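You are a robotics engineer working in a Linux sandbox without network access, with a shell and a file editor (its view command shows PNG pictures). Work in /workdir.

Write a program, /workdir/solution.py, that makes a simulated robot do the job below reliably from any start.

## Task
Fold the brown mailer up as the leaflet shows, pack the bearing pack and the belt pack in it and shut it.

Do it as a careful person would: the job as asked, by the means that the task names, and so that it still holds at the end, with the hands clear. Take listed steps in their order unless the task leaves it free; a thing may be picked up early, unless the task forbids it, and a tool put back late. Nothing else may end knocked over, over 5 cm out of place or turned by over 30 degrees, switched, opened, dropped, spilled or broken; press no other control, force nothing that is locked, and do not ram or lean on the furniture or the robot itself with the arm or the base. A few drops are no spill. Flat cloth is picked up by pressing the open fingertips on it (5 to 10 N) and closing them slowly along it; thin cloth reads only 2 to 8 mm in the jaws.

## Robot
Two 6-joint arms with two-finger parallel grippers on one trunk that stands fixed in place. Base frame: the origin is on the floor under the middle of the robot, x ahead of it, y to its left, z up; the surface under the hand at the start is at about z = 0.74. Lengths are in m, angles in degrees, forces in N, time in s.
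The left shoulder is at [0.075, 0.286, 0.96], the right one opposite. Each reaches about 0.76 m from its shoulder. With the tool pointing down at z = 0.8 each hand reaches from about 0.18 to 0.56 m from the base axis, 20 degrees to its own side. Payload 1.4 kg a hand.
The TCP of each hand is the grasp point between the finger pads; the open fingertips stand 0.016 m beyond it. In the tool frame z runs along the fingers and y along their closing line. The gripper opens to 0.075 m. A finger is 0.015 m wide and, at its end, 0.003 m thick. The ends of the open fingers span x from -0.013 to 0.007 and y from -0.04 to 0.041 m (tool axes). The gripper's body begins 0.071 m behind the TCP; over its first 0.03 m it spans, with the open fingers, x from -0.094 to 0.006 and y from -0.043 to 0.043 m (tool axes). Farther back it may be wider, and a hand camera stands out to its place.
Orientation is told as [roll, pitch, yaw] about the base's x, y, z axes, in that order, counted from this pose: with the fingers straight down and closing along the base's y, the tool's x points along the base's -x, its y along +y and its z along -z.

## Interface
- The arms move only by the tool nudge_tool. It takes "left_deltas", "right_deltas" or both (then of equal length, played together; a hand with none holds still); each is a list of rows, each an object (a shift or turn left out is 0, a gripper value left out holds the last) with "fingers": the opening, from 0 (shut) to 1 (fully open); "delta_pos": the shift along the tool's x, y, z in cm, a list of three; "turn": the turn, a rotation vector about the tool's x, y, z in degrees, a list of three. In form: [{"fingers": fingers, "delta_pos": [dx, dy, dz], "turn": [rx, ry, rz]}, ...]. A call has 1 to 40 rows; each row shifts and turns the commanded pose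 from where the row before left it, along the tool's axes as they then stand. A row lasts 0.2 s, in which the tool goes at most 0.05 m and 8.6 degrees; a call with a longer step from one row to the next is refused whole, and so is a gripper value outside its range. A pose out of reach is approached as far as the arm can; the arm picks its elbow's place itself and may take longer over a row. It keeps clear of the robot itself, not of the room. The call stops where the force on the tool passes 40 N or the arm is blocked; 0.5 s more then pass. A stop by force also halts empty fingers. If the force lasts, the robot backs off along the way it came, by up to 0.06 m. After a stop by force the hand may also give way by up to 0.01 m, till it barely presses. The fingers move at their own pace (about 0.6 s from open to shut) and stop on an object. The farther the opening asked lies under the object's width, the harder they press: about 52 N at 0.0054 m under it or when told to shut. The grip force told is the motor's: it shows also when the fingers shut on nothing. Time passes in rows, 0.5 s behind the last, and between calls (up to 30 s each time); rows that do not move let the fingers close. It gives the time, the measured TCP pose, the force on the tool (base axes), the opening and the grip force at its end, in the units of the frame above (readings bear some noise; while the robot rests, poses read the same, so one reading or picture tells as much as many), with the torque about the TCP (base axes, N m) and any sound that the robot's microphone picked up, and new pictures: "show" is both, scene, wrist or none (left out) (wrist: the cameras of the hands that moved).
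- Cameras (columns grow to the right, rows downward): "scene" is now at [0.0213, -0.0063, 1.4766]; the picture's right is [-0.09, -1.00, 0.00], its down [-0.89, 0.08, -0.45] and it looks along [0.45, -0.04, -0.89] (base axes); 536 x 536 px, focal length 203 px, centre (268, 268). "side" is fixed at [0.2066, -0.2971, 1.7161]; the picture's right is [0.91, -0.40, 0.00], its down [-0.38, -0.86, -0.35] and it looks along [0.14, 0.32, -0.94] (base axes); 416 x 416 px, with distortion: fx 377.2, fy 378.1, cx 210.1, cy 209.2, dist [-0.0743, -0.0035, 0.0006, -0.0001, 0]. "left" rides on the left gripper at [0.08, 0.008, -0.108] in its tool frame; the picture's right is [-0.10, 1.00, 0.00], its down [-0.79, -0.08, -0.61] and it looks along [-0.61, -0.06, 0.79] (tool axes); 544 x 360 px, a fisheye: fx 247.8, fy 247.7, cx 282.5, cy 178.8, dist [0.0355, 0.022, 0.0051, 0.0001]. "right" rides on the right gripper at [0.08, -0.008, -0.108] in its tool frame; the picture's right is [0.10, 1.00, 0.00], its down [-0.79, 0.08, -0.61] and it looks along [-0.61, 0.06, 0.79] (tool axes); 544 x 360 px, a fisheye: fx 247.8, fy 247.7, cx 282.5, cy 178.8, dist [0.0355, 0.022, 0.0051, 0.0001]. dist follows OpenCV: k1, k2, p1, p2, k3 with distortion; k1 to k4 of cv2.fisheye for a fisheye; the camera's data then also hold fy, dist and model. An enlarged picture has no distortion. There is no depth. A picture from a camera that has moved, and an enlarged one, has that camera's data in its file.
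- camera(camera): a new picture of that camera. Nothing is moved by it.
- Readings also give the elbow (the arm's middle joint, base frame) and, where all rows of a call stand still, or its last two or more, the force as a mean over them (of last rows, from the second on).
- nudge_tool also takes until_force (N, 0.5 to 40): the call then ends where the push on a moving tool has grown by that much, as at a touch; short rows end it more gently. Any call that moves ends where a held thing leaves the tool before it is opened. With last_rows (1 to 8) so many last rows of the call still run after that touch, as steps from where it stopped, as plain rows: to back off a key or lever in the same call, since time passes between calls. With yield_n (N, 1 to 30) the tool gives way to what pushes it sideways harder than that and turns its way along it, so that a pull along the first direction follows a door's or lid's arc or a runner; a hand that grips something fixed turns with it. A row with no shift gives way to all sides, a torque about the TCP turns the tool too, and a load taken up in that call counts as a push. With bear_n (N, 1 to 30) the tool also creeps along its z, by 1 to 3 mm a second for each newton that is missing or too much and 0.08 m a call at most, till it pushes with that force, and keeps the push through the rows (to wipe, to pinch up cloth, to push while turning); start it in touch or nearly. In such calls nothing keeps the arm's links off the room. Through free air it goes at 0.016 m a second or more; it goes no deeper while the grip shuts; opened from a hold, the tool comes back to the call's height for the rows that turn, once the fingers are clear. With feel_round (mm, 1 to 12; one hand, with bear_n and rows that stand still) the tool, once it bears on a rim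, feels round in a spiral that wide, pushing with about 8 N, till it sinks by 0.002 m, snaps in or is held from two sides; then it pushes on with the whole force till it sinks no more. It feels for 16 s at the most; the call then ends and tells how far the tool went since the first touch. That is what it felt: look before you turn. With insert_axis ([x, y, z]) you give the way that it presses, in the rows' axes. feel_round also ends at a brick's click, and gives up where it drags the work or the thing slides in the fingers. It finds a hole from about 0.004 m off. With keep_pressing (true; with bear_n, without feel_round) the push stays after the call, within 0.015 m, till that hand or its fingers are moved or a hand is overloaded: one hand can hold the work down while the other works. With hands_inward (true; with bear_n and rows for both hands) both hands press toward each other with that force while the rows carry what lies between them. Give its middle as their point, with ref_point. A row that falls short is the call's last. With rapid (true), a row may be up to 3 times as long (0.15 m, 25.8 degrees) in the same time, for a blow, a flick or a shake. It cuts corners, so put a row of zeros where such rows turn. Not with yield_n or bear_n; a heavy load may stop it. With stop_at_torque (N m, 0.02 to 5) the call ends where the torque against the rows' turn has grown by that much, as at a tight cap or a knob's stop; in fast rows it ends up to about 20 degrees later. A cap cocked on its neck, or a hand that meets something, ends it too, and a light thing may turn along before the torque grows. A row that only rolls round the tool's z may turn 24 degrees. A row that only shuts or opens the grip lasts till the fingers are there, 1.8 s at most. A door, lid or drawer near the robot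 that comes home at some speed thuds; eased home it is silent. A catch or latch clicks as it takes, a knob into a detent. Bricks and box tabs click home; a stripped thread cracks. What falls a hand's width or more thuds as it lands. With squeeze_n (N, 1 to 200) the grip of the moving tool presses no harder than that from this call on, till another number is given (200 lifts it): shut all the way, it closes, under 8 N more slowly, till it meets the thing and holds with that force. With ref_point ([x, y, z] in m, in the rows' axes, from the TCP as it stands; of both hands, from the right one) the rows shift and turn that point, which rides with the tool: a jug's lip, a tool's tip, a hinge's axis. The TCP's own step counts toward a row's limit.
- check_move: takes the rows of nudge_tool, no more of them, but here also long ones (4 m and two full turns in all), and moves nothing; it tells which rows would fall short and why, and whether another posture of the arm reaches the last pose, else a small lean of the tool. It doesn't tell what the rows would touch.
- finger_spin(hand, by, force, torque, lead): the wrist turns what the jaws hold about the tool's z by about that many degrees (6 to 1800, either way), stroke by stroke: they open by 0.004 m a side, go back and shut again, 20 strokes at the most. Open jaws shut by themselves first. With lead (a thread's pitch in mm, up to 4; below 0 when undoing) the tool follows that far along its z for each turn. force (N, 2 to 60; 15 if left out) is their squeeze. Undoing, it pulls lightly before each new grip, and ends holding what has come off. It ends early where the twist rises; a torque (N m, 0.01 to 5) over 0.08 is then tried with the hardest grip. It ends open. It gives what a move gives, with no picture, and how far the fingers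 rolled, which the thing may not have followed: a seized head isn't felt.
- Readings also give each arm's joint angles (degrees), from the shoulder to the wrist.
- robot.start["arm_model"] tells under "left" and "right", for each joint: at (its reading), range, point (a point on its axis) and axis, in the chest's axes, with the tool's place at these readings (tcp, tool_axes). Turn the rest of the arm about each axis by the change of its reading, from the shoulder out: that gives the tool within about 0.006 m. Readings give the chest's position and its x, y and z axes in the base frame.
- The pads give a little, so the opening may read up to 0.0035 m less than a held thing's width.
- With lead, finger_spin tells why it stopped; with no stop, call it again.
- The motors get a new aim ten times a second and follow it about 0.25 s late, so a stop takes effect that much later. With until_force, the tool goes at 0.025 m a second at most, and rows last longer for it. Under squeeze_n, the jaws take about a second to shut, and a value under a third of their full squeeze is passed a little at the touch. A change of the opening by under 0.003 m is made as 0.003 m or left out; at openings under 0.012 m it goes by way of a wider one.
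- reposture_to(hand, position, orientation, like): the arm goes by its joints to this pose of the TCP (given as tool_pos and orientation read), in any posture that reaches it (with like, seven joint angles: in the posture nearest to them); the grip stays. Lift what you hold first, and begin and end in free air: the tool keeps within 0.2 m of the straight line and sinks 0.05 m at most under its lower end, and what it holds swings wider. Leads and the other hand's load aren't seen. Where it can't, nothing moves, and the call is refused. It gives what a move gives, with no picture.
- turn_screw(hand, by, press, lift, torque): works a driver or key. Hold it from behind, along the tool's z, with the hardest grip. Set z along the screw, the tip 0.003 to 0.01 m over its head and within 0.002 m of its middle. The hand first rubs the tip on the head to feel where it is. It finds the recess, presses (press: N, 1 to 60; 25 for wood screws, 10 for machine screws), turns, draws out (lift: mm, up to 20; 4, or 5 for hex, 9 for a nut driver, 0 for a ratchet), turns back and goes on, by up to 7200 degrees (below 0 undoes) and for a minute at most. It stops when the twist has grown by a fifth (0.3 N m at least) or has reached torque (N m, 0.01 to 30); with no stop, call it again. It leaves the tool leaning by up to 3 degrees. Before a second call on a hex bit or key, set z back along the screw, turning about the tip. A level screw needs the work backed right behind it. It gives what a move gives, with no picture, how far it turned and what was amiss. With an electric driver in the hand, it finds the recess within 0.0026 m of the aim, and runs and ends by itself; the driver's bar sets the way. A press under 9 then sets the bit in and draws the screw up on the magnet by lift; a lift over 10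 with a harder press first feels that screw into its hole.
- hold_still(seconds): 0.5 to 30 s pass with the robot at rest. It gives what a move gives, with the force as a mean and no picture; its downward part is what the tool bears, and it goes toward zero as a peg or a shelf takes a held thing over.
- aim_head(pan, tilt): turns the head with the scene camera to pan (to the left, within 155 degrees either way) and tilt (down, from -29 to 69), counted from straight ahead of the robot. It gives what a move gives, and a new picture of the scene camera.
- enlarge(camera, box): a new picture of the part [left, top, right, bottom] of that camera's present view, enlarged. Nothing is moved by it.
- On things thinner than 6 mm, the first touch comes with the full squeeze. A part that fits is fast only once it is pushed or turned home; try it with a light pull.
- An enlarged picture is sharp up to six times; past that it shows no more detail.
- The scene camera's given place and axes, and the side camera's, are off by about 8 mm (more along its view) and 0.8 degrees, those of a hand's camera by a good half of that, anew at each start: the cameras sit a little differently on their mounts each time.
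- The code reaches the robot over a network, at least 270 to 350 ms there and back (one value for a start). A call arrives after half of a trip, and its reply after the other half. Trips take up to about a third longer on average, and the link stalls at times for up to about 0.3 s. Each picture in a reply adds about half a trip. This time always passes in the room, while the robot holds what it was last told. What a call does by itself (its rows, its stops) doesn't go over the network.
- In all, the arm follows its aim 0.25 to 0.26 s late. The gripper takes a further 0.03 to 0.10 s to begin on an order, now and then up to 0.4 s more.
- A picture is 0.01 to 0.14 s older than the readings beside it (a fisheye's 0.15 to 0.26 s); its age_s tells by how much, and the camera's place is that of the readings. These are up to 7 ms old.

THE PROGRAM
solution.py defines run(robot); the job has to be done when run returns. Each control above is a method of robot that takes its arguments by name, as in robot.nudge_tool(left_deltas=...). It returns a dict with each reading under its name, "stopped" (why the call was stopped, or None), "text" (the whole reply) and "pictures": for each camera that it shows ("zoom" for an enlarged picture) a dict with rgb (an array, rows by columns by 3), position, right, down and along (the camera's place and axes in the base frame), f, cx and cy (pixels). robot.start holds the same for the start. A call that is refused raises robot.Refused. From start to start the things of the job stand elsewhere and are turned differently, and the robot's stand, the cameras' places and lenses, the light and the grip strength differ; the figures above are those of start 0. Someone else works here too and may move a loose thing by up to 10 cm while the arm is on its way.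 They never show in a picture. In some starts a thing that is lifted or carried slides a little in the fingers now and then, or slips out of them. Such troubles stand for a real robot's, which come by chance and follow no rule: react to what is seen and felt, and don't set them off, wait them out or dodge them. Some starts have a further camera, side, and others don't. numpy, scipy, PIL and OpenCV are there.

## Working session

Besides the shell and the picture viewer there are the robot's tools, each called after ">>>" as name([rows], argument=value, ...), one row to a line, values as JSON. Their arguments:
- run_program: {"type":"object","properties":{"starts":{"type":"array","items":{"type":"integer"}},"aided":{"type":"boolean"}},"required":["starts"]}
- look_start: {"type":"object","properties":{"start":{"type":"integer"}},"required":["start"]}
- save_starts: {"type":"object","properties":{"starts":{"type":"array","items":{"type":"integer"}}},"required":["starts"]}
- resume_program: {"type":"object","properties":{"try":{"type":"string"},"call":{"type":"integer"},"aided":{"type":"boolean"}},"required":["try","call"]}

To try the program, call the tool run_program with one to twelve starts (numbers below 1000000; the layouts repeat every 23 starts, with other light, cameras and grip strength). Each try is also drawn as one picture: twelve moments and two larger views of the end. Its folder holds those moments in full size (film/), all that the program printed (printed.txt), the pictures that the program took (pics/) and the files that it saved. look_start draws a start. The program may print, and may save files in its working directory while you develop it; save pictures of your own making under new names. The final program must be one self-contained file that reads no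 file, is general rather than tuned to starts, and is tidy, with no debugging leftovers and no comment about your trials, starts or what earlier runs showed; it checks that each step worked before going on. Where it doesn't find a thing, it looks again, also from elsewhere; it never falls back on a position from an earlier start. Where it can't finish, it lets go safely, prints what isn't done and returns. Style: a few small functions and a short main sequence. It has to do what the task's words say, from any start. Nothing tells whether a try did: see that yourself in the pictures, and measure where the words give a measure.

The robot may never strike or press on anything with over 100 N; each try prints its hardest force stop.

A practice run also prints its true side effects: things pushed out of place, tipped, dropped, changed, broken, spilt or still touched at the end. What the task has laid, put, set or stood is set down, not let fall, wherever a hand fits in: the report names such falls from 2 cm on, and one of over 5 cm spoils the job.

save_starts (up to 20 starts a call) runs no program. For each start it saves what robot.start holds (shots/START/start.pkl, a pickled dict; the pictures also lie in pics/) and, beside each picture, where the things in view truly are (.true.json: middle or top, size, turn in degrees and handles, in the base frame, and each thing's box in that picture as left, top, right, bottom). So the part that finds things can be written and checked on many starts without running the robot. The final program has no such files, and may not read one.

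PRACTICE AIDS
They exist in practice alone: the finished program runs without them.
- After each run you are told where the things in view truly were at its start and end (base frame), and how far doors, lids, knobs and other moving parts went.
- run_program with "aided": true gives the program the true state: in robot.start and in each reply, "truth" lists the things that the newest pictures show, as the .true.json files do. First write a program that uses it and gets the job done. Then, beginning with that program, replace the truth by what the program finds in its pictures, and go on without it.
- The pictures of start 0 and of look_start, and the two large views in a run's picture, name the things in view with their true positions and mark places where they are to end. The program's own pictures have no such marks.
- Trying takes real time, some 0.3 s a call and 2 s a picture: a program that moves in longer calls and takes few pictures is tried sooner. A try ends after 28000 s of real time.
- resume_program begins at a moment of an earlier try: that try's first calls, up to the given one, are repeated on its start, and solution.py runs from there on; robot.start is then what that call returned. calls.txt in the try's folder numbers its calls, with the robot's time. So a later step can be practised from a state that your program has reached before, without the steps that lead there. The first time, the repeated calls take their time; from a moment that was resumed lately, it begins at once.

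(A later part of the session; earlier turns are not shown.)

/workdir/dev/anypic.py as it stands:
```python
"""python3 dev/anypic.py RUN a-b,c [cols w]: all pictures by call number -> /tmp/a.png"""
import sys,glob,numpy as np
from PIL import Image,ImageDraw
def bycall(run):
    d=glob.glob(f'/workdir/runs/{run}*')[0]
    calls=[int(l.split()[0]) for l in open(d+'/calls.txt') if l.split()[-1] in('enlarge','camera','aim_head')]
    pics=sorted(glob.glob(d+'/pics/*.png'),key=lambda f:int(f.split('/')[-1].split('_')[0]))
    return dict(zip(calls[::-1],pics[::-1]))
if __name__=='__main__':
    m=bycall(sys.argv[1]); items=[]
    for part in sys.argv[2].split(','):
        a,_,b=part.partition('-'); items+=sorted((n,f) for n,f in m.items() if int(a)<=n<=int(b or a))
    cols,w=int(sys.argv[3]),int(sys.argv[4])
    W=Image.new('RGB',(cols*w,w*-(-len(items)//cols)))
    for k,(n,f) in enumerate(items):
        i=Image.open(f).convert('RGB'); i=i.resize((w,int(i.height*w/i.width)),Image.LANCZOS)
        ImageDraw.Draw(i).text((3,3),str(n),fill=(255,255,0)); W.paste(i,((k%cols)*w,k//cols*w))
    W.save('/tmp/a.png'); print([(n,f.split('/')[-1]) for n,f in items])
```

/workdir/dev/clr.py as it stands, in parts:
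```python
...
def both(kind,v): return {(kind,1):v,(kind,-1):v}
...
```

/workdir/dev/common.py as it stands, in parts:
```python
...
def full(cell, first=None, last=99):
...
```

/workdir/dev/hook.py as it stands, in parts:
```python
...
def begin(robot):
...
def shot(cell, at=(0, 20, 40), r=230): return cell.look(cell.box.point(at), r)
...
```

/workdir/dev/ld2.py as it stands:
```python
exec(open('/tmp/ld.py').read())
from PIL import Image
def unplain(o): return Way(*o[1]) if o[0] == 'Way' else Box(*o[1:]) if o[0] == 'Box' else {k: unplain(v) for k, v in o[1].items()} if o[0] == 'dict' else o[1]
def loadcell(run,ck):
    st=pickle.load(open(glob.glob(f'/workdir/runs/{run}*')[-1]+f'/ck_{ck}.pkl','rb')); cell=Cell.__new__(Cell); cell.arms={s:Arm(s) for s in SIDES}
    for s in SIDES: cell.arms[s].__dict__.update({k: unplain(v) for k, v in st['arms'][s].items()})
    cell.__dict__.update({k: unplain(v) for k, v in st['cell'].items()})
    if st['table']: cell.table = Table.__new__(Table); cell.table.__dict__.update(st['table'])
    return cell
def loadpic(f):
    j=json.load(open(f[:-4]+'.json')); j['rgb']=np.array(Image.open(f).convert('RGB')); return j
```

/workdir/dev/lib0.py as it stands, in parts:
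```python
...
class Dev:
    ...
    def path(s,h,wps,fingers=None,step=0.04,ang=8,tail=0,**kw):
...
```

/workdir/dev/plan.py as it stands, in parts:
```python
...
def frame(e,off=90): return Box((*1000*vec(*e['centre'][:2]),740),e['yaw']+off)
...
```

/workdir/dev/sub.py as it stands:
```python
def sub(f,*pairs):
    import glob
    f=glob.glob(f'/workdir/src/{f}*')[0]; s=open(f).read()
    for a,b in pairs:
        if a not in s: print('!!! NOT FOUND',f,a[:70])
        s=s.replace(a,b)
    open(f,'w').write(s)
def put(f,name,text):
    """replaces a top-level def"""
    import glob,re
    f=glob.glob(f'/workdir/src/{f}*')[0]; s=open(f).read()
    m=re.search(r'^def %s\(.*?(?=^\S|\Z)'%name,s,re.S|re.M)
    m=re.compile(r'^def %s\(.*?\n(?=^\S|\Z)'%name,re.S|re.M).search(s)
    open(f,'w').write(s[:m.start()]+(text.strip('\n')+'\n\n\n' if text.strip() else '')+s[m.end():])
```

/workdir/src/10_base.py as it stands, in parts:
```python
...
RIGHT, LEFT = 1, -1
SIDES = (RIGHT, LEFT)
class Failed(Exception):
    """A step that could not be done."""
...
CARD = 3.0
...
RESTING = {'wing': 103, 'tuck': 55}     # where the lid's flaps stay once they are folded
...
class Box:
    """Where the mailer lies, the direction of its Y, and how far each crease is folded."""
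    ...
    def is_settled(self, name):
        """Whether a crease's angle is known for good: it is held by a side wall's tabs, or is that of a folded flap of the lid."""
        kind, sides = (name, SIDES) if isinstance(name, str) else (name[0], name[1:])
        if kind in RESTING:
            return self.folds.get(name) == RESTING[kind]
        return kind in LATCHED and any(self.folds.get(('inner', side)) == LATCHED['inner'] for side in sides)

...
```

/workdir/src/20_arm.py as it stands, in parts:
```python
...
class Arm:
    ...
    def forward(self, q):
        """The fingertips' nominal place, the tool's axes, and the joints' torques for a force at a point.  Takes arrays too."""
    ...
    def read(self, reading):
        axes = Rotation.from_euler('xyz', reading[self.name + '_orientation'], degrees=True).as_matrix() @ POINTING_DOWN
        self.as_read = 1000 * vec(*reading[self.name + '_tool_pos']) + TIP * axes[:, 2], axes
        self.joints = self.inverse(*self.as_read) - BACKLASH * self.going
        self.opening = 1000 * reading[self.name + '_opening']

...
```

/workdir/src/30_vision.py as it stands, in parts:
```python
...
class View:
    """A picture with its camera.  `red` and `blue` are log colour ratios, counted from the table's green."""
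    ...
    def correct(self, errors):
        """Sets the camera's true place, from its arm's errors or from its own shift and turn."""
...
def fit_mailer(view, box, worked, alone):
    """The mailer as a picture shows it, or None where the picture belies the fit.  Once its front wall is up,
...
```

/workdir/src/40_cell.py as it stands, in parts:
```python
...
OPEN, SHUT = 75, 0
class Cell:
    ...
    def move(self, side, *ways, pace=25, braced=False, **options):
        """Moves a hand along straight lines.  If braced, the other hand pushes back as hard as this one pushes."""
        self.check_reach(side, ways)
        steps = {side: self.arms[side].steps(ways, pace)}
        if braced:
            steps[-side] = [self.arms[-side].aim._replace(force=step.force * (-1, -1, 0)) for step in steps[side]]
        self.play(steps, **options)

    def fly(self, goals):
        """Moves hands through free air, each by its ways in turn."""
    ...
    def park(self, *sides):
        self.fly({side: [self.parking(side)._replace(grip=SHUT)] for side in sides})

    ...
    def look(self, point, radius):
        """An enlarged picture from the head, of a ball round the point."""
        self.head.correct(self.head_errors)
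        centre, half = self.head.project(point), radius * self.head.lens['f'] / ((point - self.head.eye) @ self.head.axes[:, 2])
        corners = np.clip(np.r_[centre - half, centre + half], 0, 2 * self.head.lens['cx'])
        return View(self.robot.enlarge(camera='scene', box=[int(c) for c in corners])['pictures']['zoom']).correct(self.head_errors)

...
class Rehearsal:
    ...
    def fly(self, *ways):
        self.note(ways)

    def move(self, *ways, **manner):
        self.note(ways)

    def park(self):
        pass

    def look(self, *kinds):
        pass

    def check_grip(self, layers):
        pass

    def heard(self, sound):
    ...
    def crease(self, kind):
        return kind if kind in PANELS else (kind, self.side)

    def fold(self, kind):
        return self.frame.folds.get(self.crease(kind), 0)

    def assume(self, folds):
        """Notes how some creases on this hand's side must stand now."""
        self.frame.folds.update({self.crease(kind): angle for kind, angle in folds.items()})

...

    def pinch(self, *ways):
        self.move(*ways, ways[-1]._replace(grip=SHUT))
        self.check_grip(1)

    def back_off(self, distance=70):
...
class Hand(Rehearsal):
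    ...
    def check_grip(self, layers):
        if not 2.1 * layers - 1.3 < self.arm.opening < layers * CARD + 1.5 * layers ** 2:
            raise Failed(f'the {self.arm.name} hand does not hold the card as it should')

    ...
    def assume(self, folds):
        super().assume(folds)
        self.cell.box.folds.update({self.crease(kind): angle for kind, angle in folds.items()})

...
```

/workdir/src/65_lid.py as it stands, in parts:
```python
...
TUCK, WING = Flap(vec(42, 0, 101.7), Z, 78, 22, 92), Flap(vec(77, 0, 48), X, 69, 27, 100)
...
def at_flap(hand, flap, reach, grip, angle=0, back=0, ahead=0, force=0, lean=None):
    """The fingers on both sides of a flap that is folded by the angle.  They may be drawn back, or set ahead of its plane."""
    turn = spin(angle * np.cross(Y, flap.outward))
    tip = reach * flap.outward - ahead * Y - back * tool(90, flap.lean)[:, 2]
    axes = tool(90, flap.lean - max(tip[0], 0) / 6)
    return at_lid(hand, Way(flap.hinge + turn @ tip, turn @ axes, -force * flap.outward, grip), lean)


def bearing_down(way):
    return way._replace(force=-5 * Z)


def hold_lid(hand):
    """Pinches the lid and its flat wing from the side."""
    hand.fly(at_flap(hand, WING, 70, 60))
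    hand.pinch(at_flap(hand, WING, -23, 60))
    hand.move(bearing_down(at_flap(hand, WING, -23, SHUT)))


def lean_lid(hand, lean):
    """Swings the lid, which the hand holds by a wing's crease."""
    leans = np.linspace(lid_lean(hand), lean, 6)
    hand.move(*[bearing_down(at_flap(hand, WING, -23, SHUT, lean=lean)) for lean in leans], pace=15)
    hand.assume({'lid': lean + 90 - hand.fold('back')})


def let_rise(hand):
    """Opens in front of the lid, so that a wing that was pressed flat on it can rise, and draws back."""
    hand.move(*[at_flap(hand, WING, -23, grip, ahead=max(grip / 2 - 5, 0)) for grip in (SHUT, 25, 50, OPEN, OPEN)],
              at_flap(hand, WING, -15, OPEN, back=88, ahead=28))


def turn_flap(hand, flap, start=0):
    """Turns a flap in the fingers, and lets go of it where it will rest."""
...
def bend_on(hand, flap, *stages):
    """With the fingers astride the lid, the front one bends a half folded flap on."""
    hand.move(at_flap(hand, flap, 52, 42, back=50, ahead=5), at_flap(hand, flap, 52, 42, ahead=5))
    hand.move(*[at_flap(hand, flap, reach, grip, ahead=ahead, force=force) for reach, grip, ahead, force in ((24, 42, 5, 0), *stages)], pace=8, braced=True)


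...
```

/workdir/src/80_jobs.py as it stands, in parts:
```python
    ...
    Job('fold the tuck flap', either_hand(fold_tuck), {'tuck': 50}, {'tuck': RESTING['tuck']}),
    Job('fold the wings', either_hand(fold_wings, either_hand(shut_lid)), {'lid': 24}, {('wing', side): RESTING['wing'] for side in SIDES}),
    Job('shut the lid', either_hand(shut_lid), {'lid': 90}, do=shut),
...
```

```bash
cd /workdir; for r in 096_start80 097_start91 096_start104; do echo $r; awk '/-- fold the wings/{on=1} /checkpoint j16/{on=0} on' runs/$r/log.txt | cut -c1-110 | grep -v checkpoint; done
```

```text
096_start80
-- fold the wings fold_wings 1 9
359 992s l aim [-147.   50.  107.] err [ 0.9  0.1 -2.4] F [-1. -8.  1.] o 60.0 
360 996s l aim [-54.  50. 107.] err [-2.1  0.3 -1. ] F [-1.  2.  4.] o 2.1 g 59
361 997s l aim [-54.  50. 107.] err [-1.8  0.1 -1.9] F [ 0.  0. 10.] o 2.1 g 59
  [362] TRUE [0.396, -0.116, 0.742] -5.0 tilt 0 back=90 lid=4 tuck=61
  seen [ 394.1 -109.4  743.3] -3.2 
363 1003s r aim [155.  49. 127.] err [-2.5  0.6 -1.5] F [-3. -7.  0.] o 50.1 
364 1006s r aim [104.  50. 107.] err [ 1.4  0.3 -3.8] F [2. 1. 2.] o 2.1 g 59
366 1019s r aim [ 95.  30. 106.] err [ 2.8 -4.  -7.9] F [-1. -6.  1.] o 2.1 g 59
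367 1022s r aim [133. -13. 126.] err [-2.1  0.   0.5] F [-3. -0. -6.] o 30.0 
368 1027s r aim [129.  45. 107.] err [ 0.9 -1.6 -2.3] F [ 2. -0.  2.] o 42.0 
369 1032s r aim [ 54.  50. 107.] err [-4.9 -3.6 -0.9] F [-5. -7.  0.] o 6.3 g 59
369 1032s l aim [-54.  48. 107.] err [ 1.4 -2.5  1.2] F [1. 2. 3.] o 2.1 g 59
370 1034s r aim [ 54.  50. 107.] err [-5.6 -5.5 -4.1] F [-3. -4.  6.] o 6.3 g 59
371 1038s l aim [-144.   19.  137.] err [-2.  -2.6 -4.3] F [ 2.  0. -5.] o 74.7 
372 1039s l aim [-155.   47.  127.] err [-2.  -3.5 -4.7] F [-0. -9. -0.] o 49.5 
373 1042s l aim [-104.   48.  107.] err [-0.7 -1.9 -0.3] F [-0.  1.  4.] o 2.1 g 59
375 1053s l aim [-95.  28. 106.] err [ 2.5 -2.3 -1.8] F [ 5.  3. -4.] o 2.1 g 59
376 1055s l aim [-133.  -15.  126.] err [-0.1 -1.  -1.8] F [ 4.  4. -3.] o 30.0 
377 1059s l aim [-129.   43.  107.] err [-2.3  0.8 -0.9] F [-2.  2.  4.] o 42.0 
378 1065s l aim [-54.  48. 107.] err [-1.9  2.3  3. ] F [-1. -1.  5.] o 3.0 g 59
378 1065s r aim [ 54.  50. 107.] err [-0.  -0.7 -3.3] F [ 0. -4.  1.] o 6.3 g 59
379 1066s l aim [-54.  48. 107.] err [-0.9  0.1  1.2] F [-0. -2. 10.] o 3.0 g 59
380 1069s r aim [144.  20. 137.] err [-1.4  0.3 -2. ] F [-1. -0. -3.] o 75.0 
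382 1081s l aim [-54.  10.  85.] err [-0.3 -6.6 -3.8] F [-0.  0. 10.] o 2.7 g 59
383 1085s l aim [-54.  33. 104.] err [-0.8  0.4  0.4] F [-0. -3.  5.] o 2.7 g 58
384 1088s l aim [-144.   -5.  123.] err [-2.2 -2.5 -6.5] F [ 3.  3. -3.] o 74.7 
  [386] TRUE [0.398, -0.13, 0.741] -3.0 tilt 0 wingL=103 wingR=103
  seen [ 397.9 -123.8  743.3] -1.3 lid=26
097_start91
-- fold the wings fold_wings 1 4
446 1258s l aim [-147.   53.  107.] err [-0.5 -0.6  0.3] F [ -1. -10.   1.] o 59.5 
447 1261s l aim [-54.  53. 107.] err [-1.7 -0.6  0.3] F [-1.  2.  4.] o 2.0 g 54
448 1263s l aim [-54.  53. 107.] err [-2.   0.3 -0.7] F [ 1.  2. 10.] o 2.0 g 53
  [449] TRUE [0.414, -0.127, 0.742] -5.0 tilt 0 back=90 tuck=53
  seen [ 413.6 -132.   742.6] 354.6 
450 1269s r aim [155.  53. 127.] err [-0.3  0.6 -1.3] F [-1. -3.  0.] o 50.0 
451 1272s r aim [104.  53. 107.] err [ 2.3  0.5 -0.1] F [3. 1. 3.] o 2.0 g 53
453 1284s r aim [ 95.  33. 108.] err [ 1.7 -2.9 -4.5] F [-3. -5.  1.] o 2.0 g 53
454 1287s r aim [133.  -9. 130.] err [ 1.5  0.5 -0.7] F [-3. -0. -5.] o 30.3 
455 1292s r aim [129.  48. 108.] err [-0.4 -2.3 -2.4] F [ 0. -2.  2.] o 42.2 
456 1297s r aim [ 54.  53. 107.] err [-6.7 -4.8  0.5] F [-6. -9.  1.] o 6.8 g 53
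456 1297s l aim [-54.  55. 107.] err [ 2.1 -3.5  2.3] F [ 1. -3.  2.] o 2.0 g 54
457 1299s r aim [ 54.  53. 107.] err [-6.9 -6.5 -3.9] F [-6. -8.  5.] o 6.8 g 53
458 1302s l aim [-144.   28.  139.] err [-0.4 -0.2 -4. ] F [ 2. -0. -4.] o 75.1 
459 1304s l aim [-155.   56.  127.] err [-2.6 -1.3 -4.4] F [ 0. -9.  0.] o 50.0 
460 1306s l aim [-104.   55.  107.] err [-0.1 -2.6  1.3] F [-2.  2.  4.] o 2.0 g 52
462 1318s l aim [-95.  35. 108.] err [ 4.7 -2.9 -2.1] F [ 2. -0. -4.] o 2.0 g 52
463 1320s l aim [-133.   -6.  130.] err [ 2.7 -3.3 -4.2] F [ 4.  3. -2.] o 30.3 
464 1324s l aim [-129.   50.  108.] err [-2.   0.6  1.2] F [-1.  1.  3.] o 42.2 
465 1330s l aim [-54.  55. 107.] err [-2.8  2.8  2.8] F [0. 0. 4.] o 3.1 g 53
465 1330s r aim [ 54.  53. 107.] err [ 1.  -1.4 -2. ] F [ 1. -1. -1.] o 6.8 g 53
466 1331s l aim [-54.  55. 107.] err [-1.4  1.4  1.3] F [-0. -0. 10.] o 3.1 g 52
467 1335s r aim [144.  25. 139.] err [ 0.3 -1.4 -0.7] F [-0.  2. -4.] o 74.8 
469 1347s l aim [-54.  14.  85.] err [-1.7 -1.  -5.8] F [1. 2. 8.] o 2.7 g 53
470 1351s l aim [-54.  37. 104.] err [-3.2 -0.  -2. ] F [-2. -6.  8.] o 2.7 g 53
471 1354s l aim [-144.   -1.  123.] err [ 2.3 -0.3 -1.1] F [ 3.  6. -3.] o 75.1 
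  [473] TRUE [0.415, -0.143, 0.741] -2.0 tilt 0 front=90 lid=25 tuck=48 wingL=104 wingR=103
  seen [ 416.  -147.2  742.6] 357.2 lid=26
096_start104
-- fold the wings fold_wings -1 13
331 874s r aim [147.  50. 107.] err [-2.3 -2.3 -1.7] F [-4. -8.  1.] o 60.1 
332 876s r aim [ 54.  50. 107.] err [-0.3 -5.9 -4.9] F [2. 6. 0.] o 2.1 g 52
333 878s r aim [ 54.  50. 107.] err [ 1.4 -4.7 -7.6] F [2. 7. 4.] o 2.1 g 51
  [334] TRUE [0.407, -0.061, 0.742] 0.0 tilt 0 back=90
  seen [409.2 -60.4 743.9] 0.4 
335 882s l aim [-155.   49.  127.] err [-0.3 -1.7 -6.3] F [-2. -8.  0.] o 50.2 
336 886s l aim [-104.   50.  107.] err [-2.6 -1.1 -4.5] F [-2.  3.  5.] o 2.1 g 51
338 897s l aim [-95.  30. 106.] err [-2.3 -2.6 -7.2] F [ 1.  1. -7.] o 2.1 g 51
339 900s l aim [-133.  -13.  126.] err [ 3.7 -4.9 -3.5] F [ 4.  3. -3.] o 30.2 
340 904s l aim [-129.   45.  107.] err [ 0.6  2.6 -1.9] F [-1.  0.  3.] o 42.1 
341 909s l aim [-54.  50. 107.] err [ 1.1 -0.5  0.1] F [-1. -7.  3.] o 5.7 g 51
341 909s r aim [ 56.  58. 107.] err [-1.7 -4.9 -5. ] F [ 0. -1. -0.] o 2.1 g 51
342 911s l aim [-54.  50. 107.] err [ 2.4 -3.2 -3. ] F [ 1. -1.  8.] o 5.7 g 51
343 914s r aim [147.  29. 138.] err [-2.2 -0.5 -3. ] F [-0.  0. -4.] o 74.9 
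344 916s r aim [158.  58. 127.] err [-5.4 -0.5 -4.4] F [-3. -6. -0.] o 49.9 
345 919s r aim [106.  58. 107.] err [-4.  -2.4 -1.4] F [ 2. -2.  3.] o 2.1 g 51
347 931s r aim [ 97.  38. 106.] err [-3.5 -4.  -7. ] F [-1. -6.  3.] o 2.1 g 51
348 934s r aim [135.  -4. 126.] err [-4.2  0.5 -0.9] F [-2.  1. -5.] o 30.2 
349 939s r aim [131.  54. 107.] err [-1.1 -4.8 -5.7] F [1. 1. 3.] o 42.1 
350 944s r aim [ 56.  58. 107.] err [-8.2 -6.4 -2.6] F [ -5. -10.   2.] o 5.5 g 51
350 944s l aim [-54.  50. 107.] err [ 1.3 -4.6 -1.3] F [ 0. -1.  2.] o 5.7 g 51
351 945s r aim [ 56.  58. 107.] err [-8.8 -8.1 -5.2] F [-4. -8.  7.] o 5.5 g 51
352 949s l aim [-144.   21.  138.] err [ 2.1 -4.  -6. ] F [ 1. -1. -4.] o 74.9 
354 961s r aim [56. 20. 85.] err [-3.  -7.7 -9.1] F [1. 1. 8.] o 5.2 g 51
355 967s r aim [ 56.  42. 104.] err [-1.1 -3.8 -5.5] F [-1. -5.  8.] o 5.2 g 51
356 971s r aim [147.   5. 123.] err [-3.   0.6 -1.2] F [-2. -1. -4.] o 74.6 
  [358] TRUE [0.41, -0.058, 0.741] 1.0 tilt 0 lid=24 wingR=104
  seen [412.6 -57.5 743.9] 0.8 lid=25
```

```bash
cd /workdir; cat > /tmp/e1.py <<'EOF'
exec(open('/workdir/dev/sub.py').read())
sub('40', ("""    def check_grip(self, layers):
        pass
""", """    def check_grip(self, fewest, most):
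        pass
"""), ("""    def pinch(self, *ways):
        self.move(*ways, ways[-1]._replace(grip=SHUT))
        self.check_grip(1)
""", """    def pinch(self, *ways, most=1):
        self.move(*ways, ways[-1]._replace(grip=SHUT))
        self.check_grip(1, most)
"""), ("""    def check_grip(self, layers):
        if not 2.1 * layers - 1.3 < self.arm.opening < layers * CARD + 1.5 * layers ** 2:
""", """    def check_grip(self, fewest, most):
        \"\"\"Checks by the opening that the fingers hold so many layers of card.\"\"\"
        if not 1.7 * fewest - 0.9 < self.arm.opening < most * CARD + 1.5 * most ** 2:
"""))
put('65', 'hold_lid', '''def hold_lid(hand):
    """Pinches the lid from the side, with its wing, which may be flat or fully folded."""
    hand.fly(at_flap(hand, WING, 70, 60))
    hand.pinch(at_flap(hand, WING, -23, 60), most=2)
    hand.move(bearing_down(at_flap(hand, WING, -23, SHUT)))
''')
put('65', 'fold_wings', '''def fold_wing(hand):
    """Presses a wing flat on the lid, and keeps hold of both."""
    if hand.fold('wing') < 45:
        turn_flap(hand, WING, max(hand.fold('wing'), 0))
        hand.assume({'wing': 55})
    else:
        hand.fly(at_flap(hand, WING, 52, 42, back=50, ahead=5))
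    bend_on(hand, WING, (2, 42, 5, 2.6), (-12, 38, 7, 3.2), (-27, 28, 10, 2.9), (-27, 28, 10, 2.9), (-27, SHUT, 0, 2), (-30, SHUT, 0, 0))
    hand.check_grip(2, 2)
    hand.assume({'wing': RESTING['wing']})
    hand.move(bearing_down(at_flap(hand, WING, -30, SHUT)))


def fold_wings(*hands):
    """Each hand in turn holds the lid while the other folds a wing, a half folded one first.  The last also bends the lid forward."""
    hand, holder = sorted(hands, key=lambda hand: np.digitize(hand.fold('wing'), (95, 20)) % 2 - (20 <= hand.fold('wing') < 95), reverse=False)
    hold_lid(holder)
    hand.look()
    while hand.fold('wing') < 95:
        fold_wing(hand)
        let_rise(holder)
        hand, holder = holder, hand
    hand.park()
    lean_lid(holder, 58)
    lean_lid(holder, 22)
    let_rise(holder)
    holder.park()
''')
sub('65', ('''def fold_wings(*hands):
    """Each hand in turn holds the lid while the other folds a wing, a half folded one first.  The last also bends the lid forward."""
    hand, holder = sorted(hands, key=lambda hand: np.digitize(hand.fold('wing'), (95, 20)) % 2 - (20 <= hand.fold('wing') < 95), reverse=False)
''', '''def fold_wings(*hands):
    """Each hand in turn holds the lid while the other folds a wing: a half folded one first, then a flat one.
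    The last hand also bends the lid forward."""
    hand, holder = sorted(hands, key=lambda hand: (hand.fold('wing') >= 95, hand.fold('wing') < 20))
'''))
sub('80', ("""{'lid': 24}, {('wing', side): RESTING['wing'] for side in SIDES}),""", """{'lid': 24, **{('wing', side): RESTING['wing'] for side in SIDES}}, {'lid': 12}),"""))
EOF
python3 /tmp/e1.py; grep -n "check_grip" src/*.py
cat > /tmp/t1.py <<'EOF'
exec(open('/workdir/dev/ld2.py').read())
import sys; sys.path.insert(0,'/workdir/dev')
from anypic import bycall
cell=loadcell('097_start101','j15'); print(cell.box.folds)
for run,pose,calls,half in (('101_start135',(381,120,8),(368,374,380,386),RIGHT),('101_start130',(441,-103,7),(508,523,541,549),LEFT)):
    m=bycall(run)
    for c in calls:
        v=View(loadpic(m[c])).correct(np.zeros((2,3)))
        for prior in ({('wing',half):55,('wing',-half):103},{}):
            p=pose if not(run.endswith('135')) else {368:(381,70,5),374:(381,85,6),380:(381,105,7),386:pose}[c]
            b=Box((*p[:2],742),p[2],{**cell.box.folds,**prior})
            f=fit_mailer(v,b,('lid',('wing',1),('wing',-1)),False)
            print(run,c,bool(prior), f and (f.origin.round(),round(f.heading),{k:round(f.folds[k]) for k in ('lid',('wing',1),('wing',-1))}))
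EOF
cat /tmp/ld.py | head; python3 /tmp/t1.py
```

```text
src/40_cell.py:168:    def check_grip(self, fewest, most):
src/40_cell.py:191:        self.check_grip(1, most)
src/40_cell.py:219:    def check_grip(self, fewest, most):
src/65_lid.py:87:    hand.check_grip(2, 2)
import os,pickle,time,glob,json,sys; os.chdir('/tmp')
for f in sorted(glob.glob('/workdir/src/*.py')): exec(compile(open(f).read(),f,'exec'))
np.set_printoptions(precision=1,suppress=True,linewidth=200)
def loadviews(f):
    out=[]
    for lens,eye,axes,r,b,l in pickle.load(open(f,'rb')):
        v=View.__new__(View); v.lens,v.eye,v.axes=lens,eye,axes; v.red,v.blue,v.light=(x.astype('float32') for x in (r,b,l)); out.append(v)
    return out
{'lid': np.float64(3.259636586679354), 'floor': 0, 'back': 90, 'front': 90, ('front ear', 1): 90, ('front ear', -1): 90, ('back ear', 1): 90, ('back ear', -1): 90, ('outer', 1): 90, ('rim', 1): 81, ('inner', 1): 99, ('outer', -1): 90, ('rim', -1): 81, ('inner', -1): 99, 'tuck': 55}
101_start135 368 True None
101_start135 368 False None
101_start135 374 True None
101_start135 374 False None
101_start135 380 True (array([406.,  86., 742.]), 8, {'lid': 3, ('wing', 1): 69, ('wing', -1): 103})
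101_start135 380 False (array([406.,  86., 742.]), 8, {'lid': 3, ('wing', 1): 69, ('wing', -1): 109})
101_start135 386 True (array([397., 113., 742.]), 8, {'lid': 3, ('wing', 1): 69, ('wing', -1): 103})
101_start135 386 False (array([397., 113., 742.]), 8, {'lid': 3, ('wing', 1): 69, ('wing', -1): 103})
101_start130 508 True (array([415., -82., 742.]), 7, {'lid': 4, ('wing', 1): 103, ('wing', -1): 164})
101_start130 508 False (array([415., -82., 742.]), 7, {'lid': 4, ('wing', 1): 105, ('wing', -1): 147})
101_start130 523 True (array([432., -89., 742.]), 7, {'lid': 2, ('wing', 1): 103, ('wing', -1): 148})
101_start130 523 False (array([432., -89., 742.]), 7, {'lid': 2, ('wing', 1): 105, ('wing', -1): 163})
101_start130 541 True (array([435., -86., 742.]), 5, {'lid': 3, ('wing', 1): 103, ('wing', -1): 167})
101_start130 541 False (array([435., -86., 742.]), 4, {'lid': 3, ('wing', 1): 105, ('wing', -1): 132})
101_start130 549 True (array([437., -97., 742.]), 8, {'lid': 4, ('wing', 1): 103, ('wing', -1): 160})
101_start130 549 False (array([437., -98., 742.]), 8, {'lid': 4, ('wing', 1): 105, ('wing', -1): 139})
```

```bash
cd /workdir; cat > /tmp/e2.py <<'EOF'
exec(open('/workdir/dev/sub.py').read())
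sub('65', ("""(hand.fold('wing') >= 95, hand.fold('wing') < 20))""", """(is_wing_folded(hand), hand.fold('wing') < 20))"""),
 ("""    while hand.fold('wing') < 95:""", """    while not is_wing_folded(hand):"""),
 ('''def fold_wing(hand):''', '''def is_wing_folded(hand):
    return hand.frame.is_settled(hand.crease('wing'))


def fold_wing(hand):'''))
EOF
python3 /tmp/e2.py; sed -n '/^def is_wing_folded/,/^def shut_lid/p' src/65_lid.py
cat > dev/w1.py <<'EOF'
COUNT = {'turn': 0, 'check': 0}
_tf = turn_flap
def turn_flap(hand, flap, start=0):
    _tf(hand, flap, start)
    if isinstance(hand, Hand) and flap is WING:
        COUNT['turn'] += 1
        if COUNT['turn'] == 1: raise Failed('injected after turn')
_bo = bend_on
def bend_on(hand, flap, *st):
    _bo(hand, flap, *st)
    if isinstance(hand, Hand) and flap is WING:
        COUNT['check'] += 1; shot(hand.cell)
        if COUNT['check'] == 2: raise Failed('injected after second bend')
def run(robot): full(begin(robot), 16)
EOF
python3 dev/mk.py dev/w1.py 096_start80 j15
```

```text
def is_wing_folded(hand):
    return hand.frame.is_settled(hand.crease('wing'))


def fold_wing(hand):
    """Presses a wing flat on the lid, and keeps hold of both."""
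    if hand.fold('wing') < 45:
        turn_flap(hand, WING, max(hand.fold('wing'), 0))
        hand.assume({'wing': 55})
    else:
        hand.fly(at_flap(hand, WING, 52, 42, back=50, ahead=5))
    bend_on(hand, WING, (2, 42, 5, 2.6), (-12, 38, 7, 3.2), (-27, 28, 10, 2.9), (-27, 28, 10, 2.9), (-27, SHUT, 0, 2), (-30, SHUT, 0, 0))
    hand.check_grip(2, 2)
    hand.assume({'wing': RESTING['wing']})
    hand.move(bearing_down(at_flap(hand, WING, -30, SHUT)))


def fold_wings(*hands):
    """Each hand in turn holds the lid while the other folds a wing: a half folded one first, then a flat one.
    The last hand also bends the lid forward."""
    hand, holder = sorted(hands, key=lambda hand: (is_wing_folded(hand), hand.fold('wing') < 20))
    hold_lid(holder)
    hand.look()
    while not is_wing_folded(hand):
        fold_wing(hand)
        let_rise(holder)
        hand, holder = holder, hand
    hand.park()
    lean_lid(holder, 58)
    lean_lid(holder, 22)
    let_rise(holder)
    holder.park()


def shut_lid(hand, helper):
resume 096_start80 call 358
dry run: worst margin 8 ('right', array([155.,  49., 127.])) lowest body [52, 'left', array([-54.,  50., 107.])]
```

>>> resume_program(try="096_start80", call=358, aided=true)

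```text
start 80: the program ran to its end; ended at 1204 s after 68 calls; force stops 0; side effects: none; picture: runs/102_start80/film.png
truly, at the start (base frame, m): brown mailer middle [0.289, -0.323, 0.741], turned -138.0 degrees; bearing pack middle [0.403, -0.116, 0.748], turned 61.0 degrees; brown mailer inside top [0.292, -0.326, 0.743], turned -138.0 degrees; belt pack middle [0.131, -0.56, 0.748], turned 106.0 degrees; brown mailer right inner wall middle [0.154, -0.445, 0.741], turned to 0.0 degrees (shut 90.0, open 0.0); brown mailer left front ear middle [0.316, -0.192, 0.741], turned to -0.0 degrees (shut 90.0, open 0.0); brown mailer right wall top middle [0.178, -0.424, 0.741], turned to 0.0 degrees (shut 90.0, open 0.0); brown mailer right back ear middle [0.262, -0.455, 0.741], turned to 0.0 degrees (shut 90.0, open 0.0); brown mailer right outer wall middle [0.202, -0.402, 0.741], turned to -0.0 degrees (shut 90.0, open 0.0); brown mailer right lid wing middle [0.324, -0.509, 0.741], turned to 0.0 degrees (shut 90.0, open 0.0); brown mailer left inner wall middle [0.424, -0.202, 0.741], turned to 0.0 degrees (shut 90.0, open 0.0); brown mailer left wall top middle [0.401, -0.223, 0.741], turned to 0.0 degrees (shut 90.0, open 0.0); brown mailer front wall middle [0.235, -0.263, 0.741], turned to 0.0 degrees (shut 90.0, open 0.0); brown mailer left outer wall middle [0.376, -0.245, 0.741], turned to -0.0 degrees (shut 90.0, open 0.0); brown mailer right front ear middle [0.155, -0.336, 0.741], turned to -0.0 degrees (shut 90.0, open 0.0); brown mailer back wall middle [0.344, -0.384, 0.741], turned to -0.0 degrees (shut 90.0, open 0.0)
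truly, at the end (base frame, m): brown mailer middle [0.382, -0.098, 0.741], turned -97.0 degrees; bearing pack middle [0.381, -0.075, 0.751], turned -9.0 degrees; brown mailer inside top [0.386, -0.099, 0.743], turned -97.0 degrees; belt pack middle [0.375, -0.131, 0.751], turned 173.0 degrees; brown mailer left front ear middle [0.363, -0.01, 0.769], turned to 89.5 degrees (shut 90.0, open 0.0); brown mailer left wall top middle [0.392, -0.014, 0.8], turned to 82.0 degrees (shut 90.0, open 0.0); brown mailer right front ear middle [0.341, -0.179, 0.769], turned to 89.5 degrees (shut 90.0, open 0.0); brown mailer right wall top middle [0.371, -0.183, 0.8], turned to 81.7 degrees (shut 90.0, open 0.0); brown mailer left outer wall middle [0.393, -0.011, 0.771], turned to 89.6 degrees (shut 90.0, open 0.0); brown mailer left inner wall middle [0.392, -0.018, 0.772], turned to 97.2 degrees (shut 90.0, open 0.0); brown mailer right outer wall middle [0.37, -0.186, 0.771], turned to 89.6 degrees (shut 90.0, open 0.0); brown mailer right inner wall middle [0.371, -0.179, 0.772], turned to 97.5 degrees (shut 90.0, open 0.0); brown mailer left lid wing middle [0.392, -0.027, 0.777], turned to 103.3 degrees (shut 90.0, open 0.0); brown mailer right lid wing middle [0.373, -0.17, 0.777], turned to 103.2 degrees (shut 90.0, open 0.0); brown mailer left back ear middle [0.421, -0.018, 0.769], turned to 89.5 degrees (shut 90.0, open 0.0); brown mailer right back ear middle [0.399, -0.186, 0.769], turned to 89.5 degrees (shut 90.0, open 0.0)
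truly, parts that move: brown mailer right inner wall turns from 90 (shut) to 0 (open) degrees: 0 at the start, 0 to 108.4 on the way, 97.5 at the end; brown mailer left front ear turns from 90 (shut) to 0 (open) degrees: -0 at the start, -25.4 to 166.3 on the way, 89.5 at the end; brown mailer right wall top turns from 90 (shut) to 0 (open) degrees: 0 at the start, 0 to 98.2 on the way, 81.7 at the end; brown mailer right back ear turns from 90 (shut) to 0 (open) degrees: 0 at the start, -37.7 to 162.6 on the way, 89.5 at the end; brown mailer right outer wall turns from 90 (shut) to 0 (open) degrees: -0 at the start, -0 to 89.9 on the way, 89.6 at the end; brown mailer right lid wing turns from 90 (shut) to 0 (open) degrees: 0 at the start, -0.2 to 172 on the way, 103.2 at the end; brown mailer left inner wall turns from 90 (shut) to 0 (open) degrees: 0 at the start, 0 to 107 on the way, 97.2 at the end; brown mailer left wall top turns from 90 (shut) to 0 (open) degrees: 0 at the start, -0.7 to 98.3 on the way, 82 at the end
```

```bash
cd /workdir; cut -c1-125 runs/102_start80/log.txt | grep -v checkpoint | head -90
```

```text
-- fold the wings fold_wings 1 9
359 992s l aim [-147.   50.  107.] err [ 0.6 -0.1 -2.6] F [-1. -8. -0.] o 60.0 
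360 995s l aim [-54.  50. 107.] err [-1.8  0.6 -0.6] F [-1. -1.  5.] o 2.1 g 59
361 996s l aim [-54.  50. 107.] err [-1.7  0.4 -1.4] F [-1.  1. 10.] o 2.1 g 59
  [362] TRUE [0.396, -0.116, 0.742] -5.0 tilt 0 back=90 front=90 lid=4 tuck=61 backEL=90 frontEL=90 innerL=97 outerL=90 rimL=
  seen [ 394.2 -109.5  743.3] -3.2 
363 1003s r aim [155.  49. 127.] err [-2.6 -0.4 -1.9] F [-2. -7.  1.] o 50.1 
364 1006s r aim [104.  50. 107.] err [ 0.9 -0.4 -3.7] F [3. 2. 3.] o 2.1 g 59
366 1019s r aim [ 95.  30. 106.] err [ 2.3 -4.2 -7.7] F [-2. -6.  2.] o 2.1 g 59
367 1022s r aim [133. -13. 126.] err [-2.7 -0.1  0.2] F [-3.  0. -5.] o 30.0 
PRINT fold the wings: injected after turn
368 1027s r aim [ 207. -102.  201.] err [-0.4  0.6  2.5] F [-4.  1. -4.] o 70.2 
369 1031s l aim [-186.   44.  154.] err [-2.5 -2.2 -4.6] F [ 2. -0. -4.] o 42.0 
  [372] TRUE [0.389, -0.117, 0.741] -5.0 tilt 0 backER=90 frontER=90 innerR=98 outerR=90 wingR=48
  seen [ 388.3 -110.9  743.3] -3.7 lid=4 wingR=50 wingL=0
-- fold the wings fold_wings 1 9
373 1040s l aim [-147.   49.  107.] err [-1.4 -1.7 -1.7] F [-1. -7.  2.] o 60.0 
374 1043s l aim [-54.  49. 107.] err [-3.5 -1.8 -2.7] F [-2.  0.  3.] o 2.1 g 59
375 1044s l aim [-54.  49. 107.] err [-2.6 -2.1 -3.7] F [-1.  3.  8.] o 2.1 g 59
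  [376] TRUE [0.39, -0.117, 0.742] -5.0 tilt 0 back=91
  seen [ 388.4 -110.9  743.3] -3.5 
377 1050s r aim [176.  43. 125.] err [ 0.4  0.3 -1.3] F [-3. -8.  1.] o 42.0 
378 1052s r aim [129.  44. 107.] err [ 0.8 -2.1 -1.4] F [ 1. -1.  2.] o 42.0 
379 1058s r aim [ 47.  49. 107.] err [ 1.  -6.8 -0.6] F [ 2. -3.  3.] o 6.0 g 59
379 1058s l aim [-54.  49. 107.] err [ 0.4 -6.2 -1.4] F [-2. -0.  3.] o 2.1 g 59
  [380] TRUE [0.381, -0.12, 0.743] -6.0 tilt 1 lid=3 wingR=172
381 1059s r aim [ 47.  49. 107.] err [ 1.8 -6.9 -2.3] F [6. 0. 9.] o 6.0 g 59
382 1063s l aim [-144.   19.  137.] err [-2.   0.6 -4. ] F [ 1. -1. -4.] o 75.0 
383 1064s l aim [-155.   48.  127.] err [-0.1 -1.7 -6. ] F [-0. -8. -0.] o 50.1 
384 1067s l aim [-104.   49.  107.] err [-1.  -3.9 -1.2] F [-2. -0.  3.] o 2.1 g 59
386 1078s l aim [-95.  29. 106.] err [-1.3 -1.8 -3.1] F [ 3.  2. -3.] o 2.1 g 59
387 1081s l aim [-133.  -14.  125.] err [-0.3 -0.1 -3.3] F [ 4.  3. -3.] o 30.0 
388 1085s l aim [-129.   44.  107.] err [-0.4 -1.4 -1. ] F [-0.  1.  3.] o 42.0 
389 1090s l aim [-47.  49. 107.] err [ 0.6 -6.9  4.1] F [ -7. -10.   3.] o 6.3 g 59
389 1090s r aim [ 47.  49. 107.] err [-3.9 -5.1 -2.2] F [ 2. -0.  3.] o 6.0 g 59
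  [390] TRUE [0.383, -0.113, 0.742] -7.0 tilt 0 back=90 tuck=35 wingL=172
PRINT fold the wings: injected after second bend
391 1095s r aim [175.  42. 153.] err [  6.3   3.6 -10.4] F [-6. -8.  1.] o 45.9 
392 1100s l aim [-177.   44.  159.] err [-2.1  0.8 -3.6] F [ 1. -0. -3.] o 45.9 
  [395] TRUE [0.386, -0.117, 0.741] -6.0 tilt 0 wingL=102 wingR=103
  seen [ 385.6 -111.5  743.3] -4.2 lid=2 wingR=103 wingL=135
-- fold the wings fold_wings 1 9
396 1110s r aim [147.  51. 107.] err [-0.3  1.2 -0.5] F [-4. -7.  2.] o 60.0 
397 1112s r aim [ 54.  51. 107.] err [ 2.9 -5.4 -6.5] F [4. 6. 1.] o 2.7 g 59
398 1114s r aim [ 54.  51. 107.] err [ 3.5 -5.  -8.2] F [6. 5. 5.] o 2.7 g 59
  [399] TRUE [0.384, -0.103, 0.742] -10.0 tilt 0 back=90 lid=0 tuck=47 wingR=172
  seen [383.  -97.9 743.3] -8.0 
400 1119s l aim [-176.   45.  125.] err [ 0.3 -1.9 -0.1] F [-0. -9.  1.] o 42.0 
401 1121s l aim [-129.   46.  107.] err [-2.8 -2.4 -1.4] F [-2.  1.  3.] o 42.0 
402 1126s l aim [-47.  51. 107.] err [ 2.8 -2.8  5.9] F [-4. -9.  4.] o 6.9 g 59
402 1126s r aim [ 64.  59. 107.] err [ 0.4 -3.5 -5.1] F [ 0.  2. -4.] o 2.7 g 59
  [403] TRUE [0.384, -0.099, 0.744] -8.0 tilt 1 back=90 tuck=27 wingL=172
404 1128s l aim [-47.  51. 107.] err [ 2.5 -4.5  1.2] F [-2. -5.  8.] o 6.9 g 59
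405 1132s r aim [156.  36. 138.] err [ 1.3 -0.1 -2. ] F [-0.  2. -4.] o 75.0 
407 1144s l aim [-54.  12.  85.] err [  3.1 -13.7  -6.7] F [0. 1. 8.] o 6.6 g 59
408 1148s l aim [-54.  35. 104.] err [ 3.5 -9.8 -0.9] F [-1. -6.  6.] o 6.6 g 59
409 1151s l aim [-144.   -3.  123.] err [ 0.8 -3.8 -4.5] F [ 2.  5. -3.] o 75.0 
  [411] TRUE [0.385, -0.098, 0.741] -10.0 tilt 0 wingL=104 wingR=103
  seen [383.6 -92.  743.3] -8.6 lid=25 wingR=103 wingL=103
-- shut the lid shut_lid 1 6
412 1160s l aim [-125.   80.   80.] err [ 1.6 -1.2 -4.1] F [ -1. -10.   1.] o 49.5 
413 1163s l aim [-10.  63.  36.] err [-2.5 -3.1 -8.6] F [ 3. 11. -4.] o 49.5 
  [414] TRUE [0.381, -0.098, 0.741] -8.0 tilt 0 back=90 lid=24
  seen [380.1 -92.3 743.3] -6.3 
415 1169s r aim [-12.  11. 204.] err [-5.2 -3.6 -1.2] F [ 5. -5. -2.] o 46.5 
  !! 417 stopped in row 10 (right hand): the held thing left the tool; the commanded pose is now the measured one ['stopped i
418 1186s r aim [-12. -37.  79.] err [-0.4  6.5  1.7] F [ 3. -5.  3.] o 50.4 
418 1186s l aim [-8. 67. 36.] err [-2.4 -5.3 -9.8] F [ 2.  7. -4.] o 49.5 
419 1188s r aim [-12. -48.  59.] err [-1.   7.  -0.5] F [-2.  2. 12.] o 64.5 
419 1188s l aim [-8. 67. 36.] err [-2.3 -5.4 -9.6] F [ 2.  7. -4.] o 49.5 
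420 1190s r aim [ 12. -48. 125.] err [-1.  -1.  -0.2] F [-0. -2. -4.] o 64.5 
422 1198s l aim [-122.   88.   80.] err [-1.1 -1.2 -4.4] F [ 0. -2. -3.] o 49.5 
  [424] TRUE [0.382, -0.098, 0.741] -7.0 tilt 0 
  seen [379.8 -93.1 743.3] -5.8 lid=124
  [425] TRUE 
ALL DONE 425 1202s
  [426] TRUE 
```

```bash
cd /workdir; python3 - <<'EOF'
import glob
fs=sorted(glob.glob('src/*.py'))
for f in fs:
    t=open(f).read().rstrip('\n'); open(f,'w').write(t+('\n' if f==fs[-1] else '\n\n\n'))
EOF
cat src/*.py > solution.py; python3 -c "
import ast;ast.parse(open('/workdir/solution.py').read())
g={};exec(open('/workdir/solution.py').read(),g)
for j in g['JOBS']:
    for m in j.methods: g['rehearse'](m)
print('ok')"; cp -r src src_103
```

```text
ok
```

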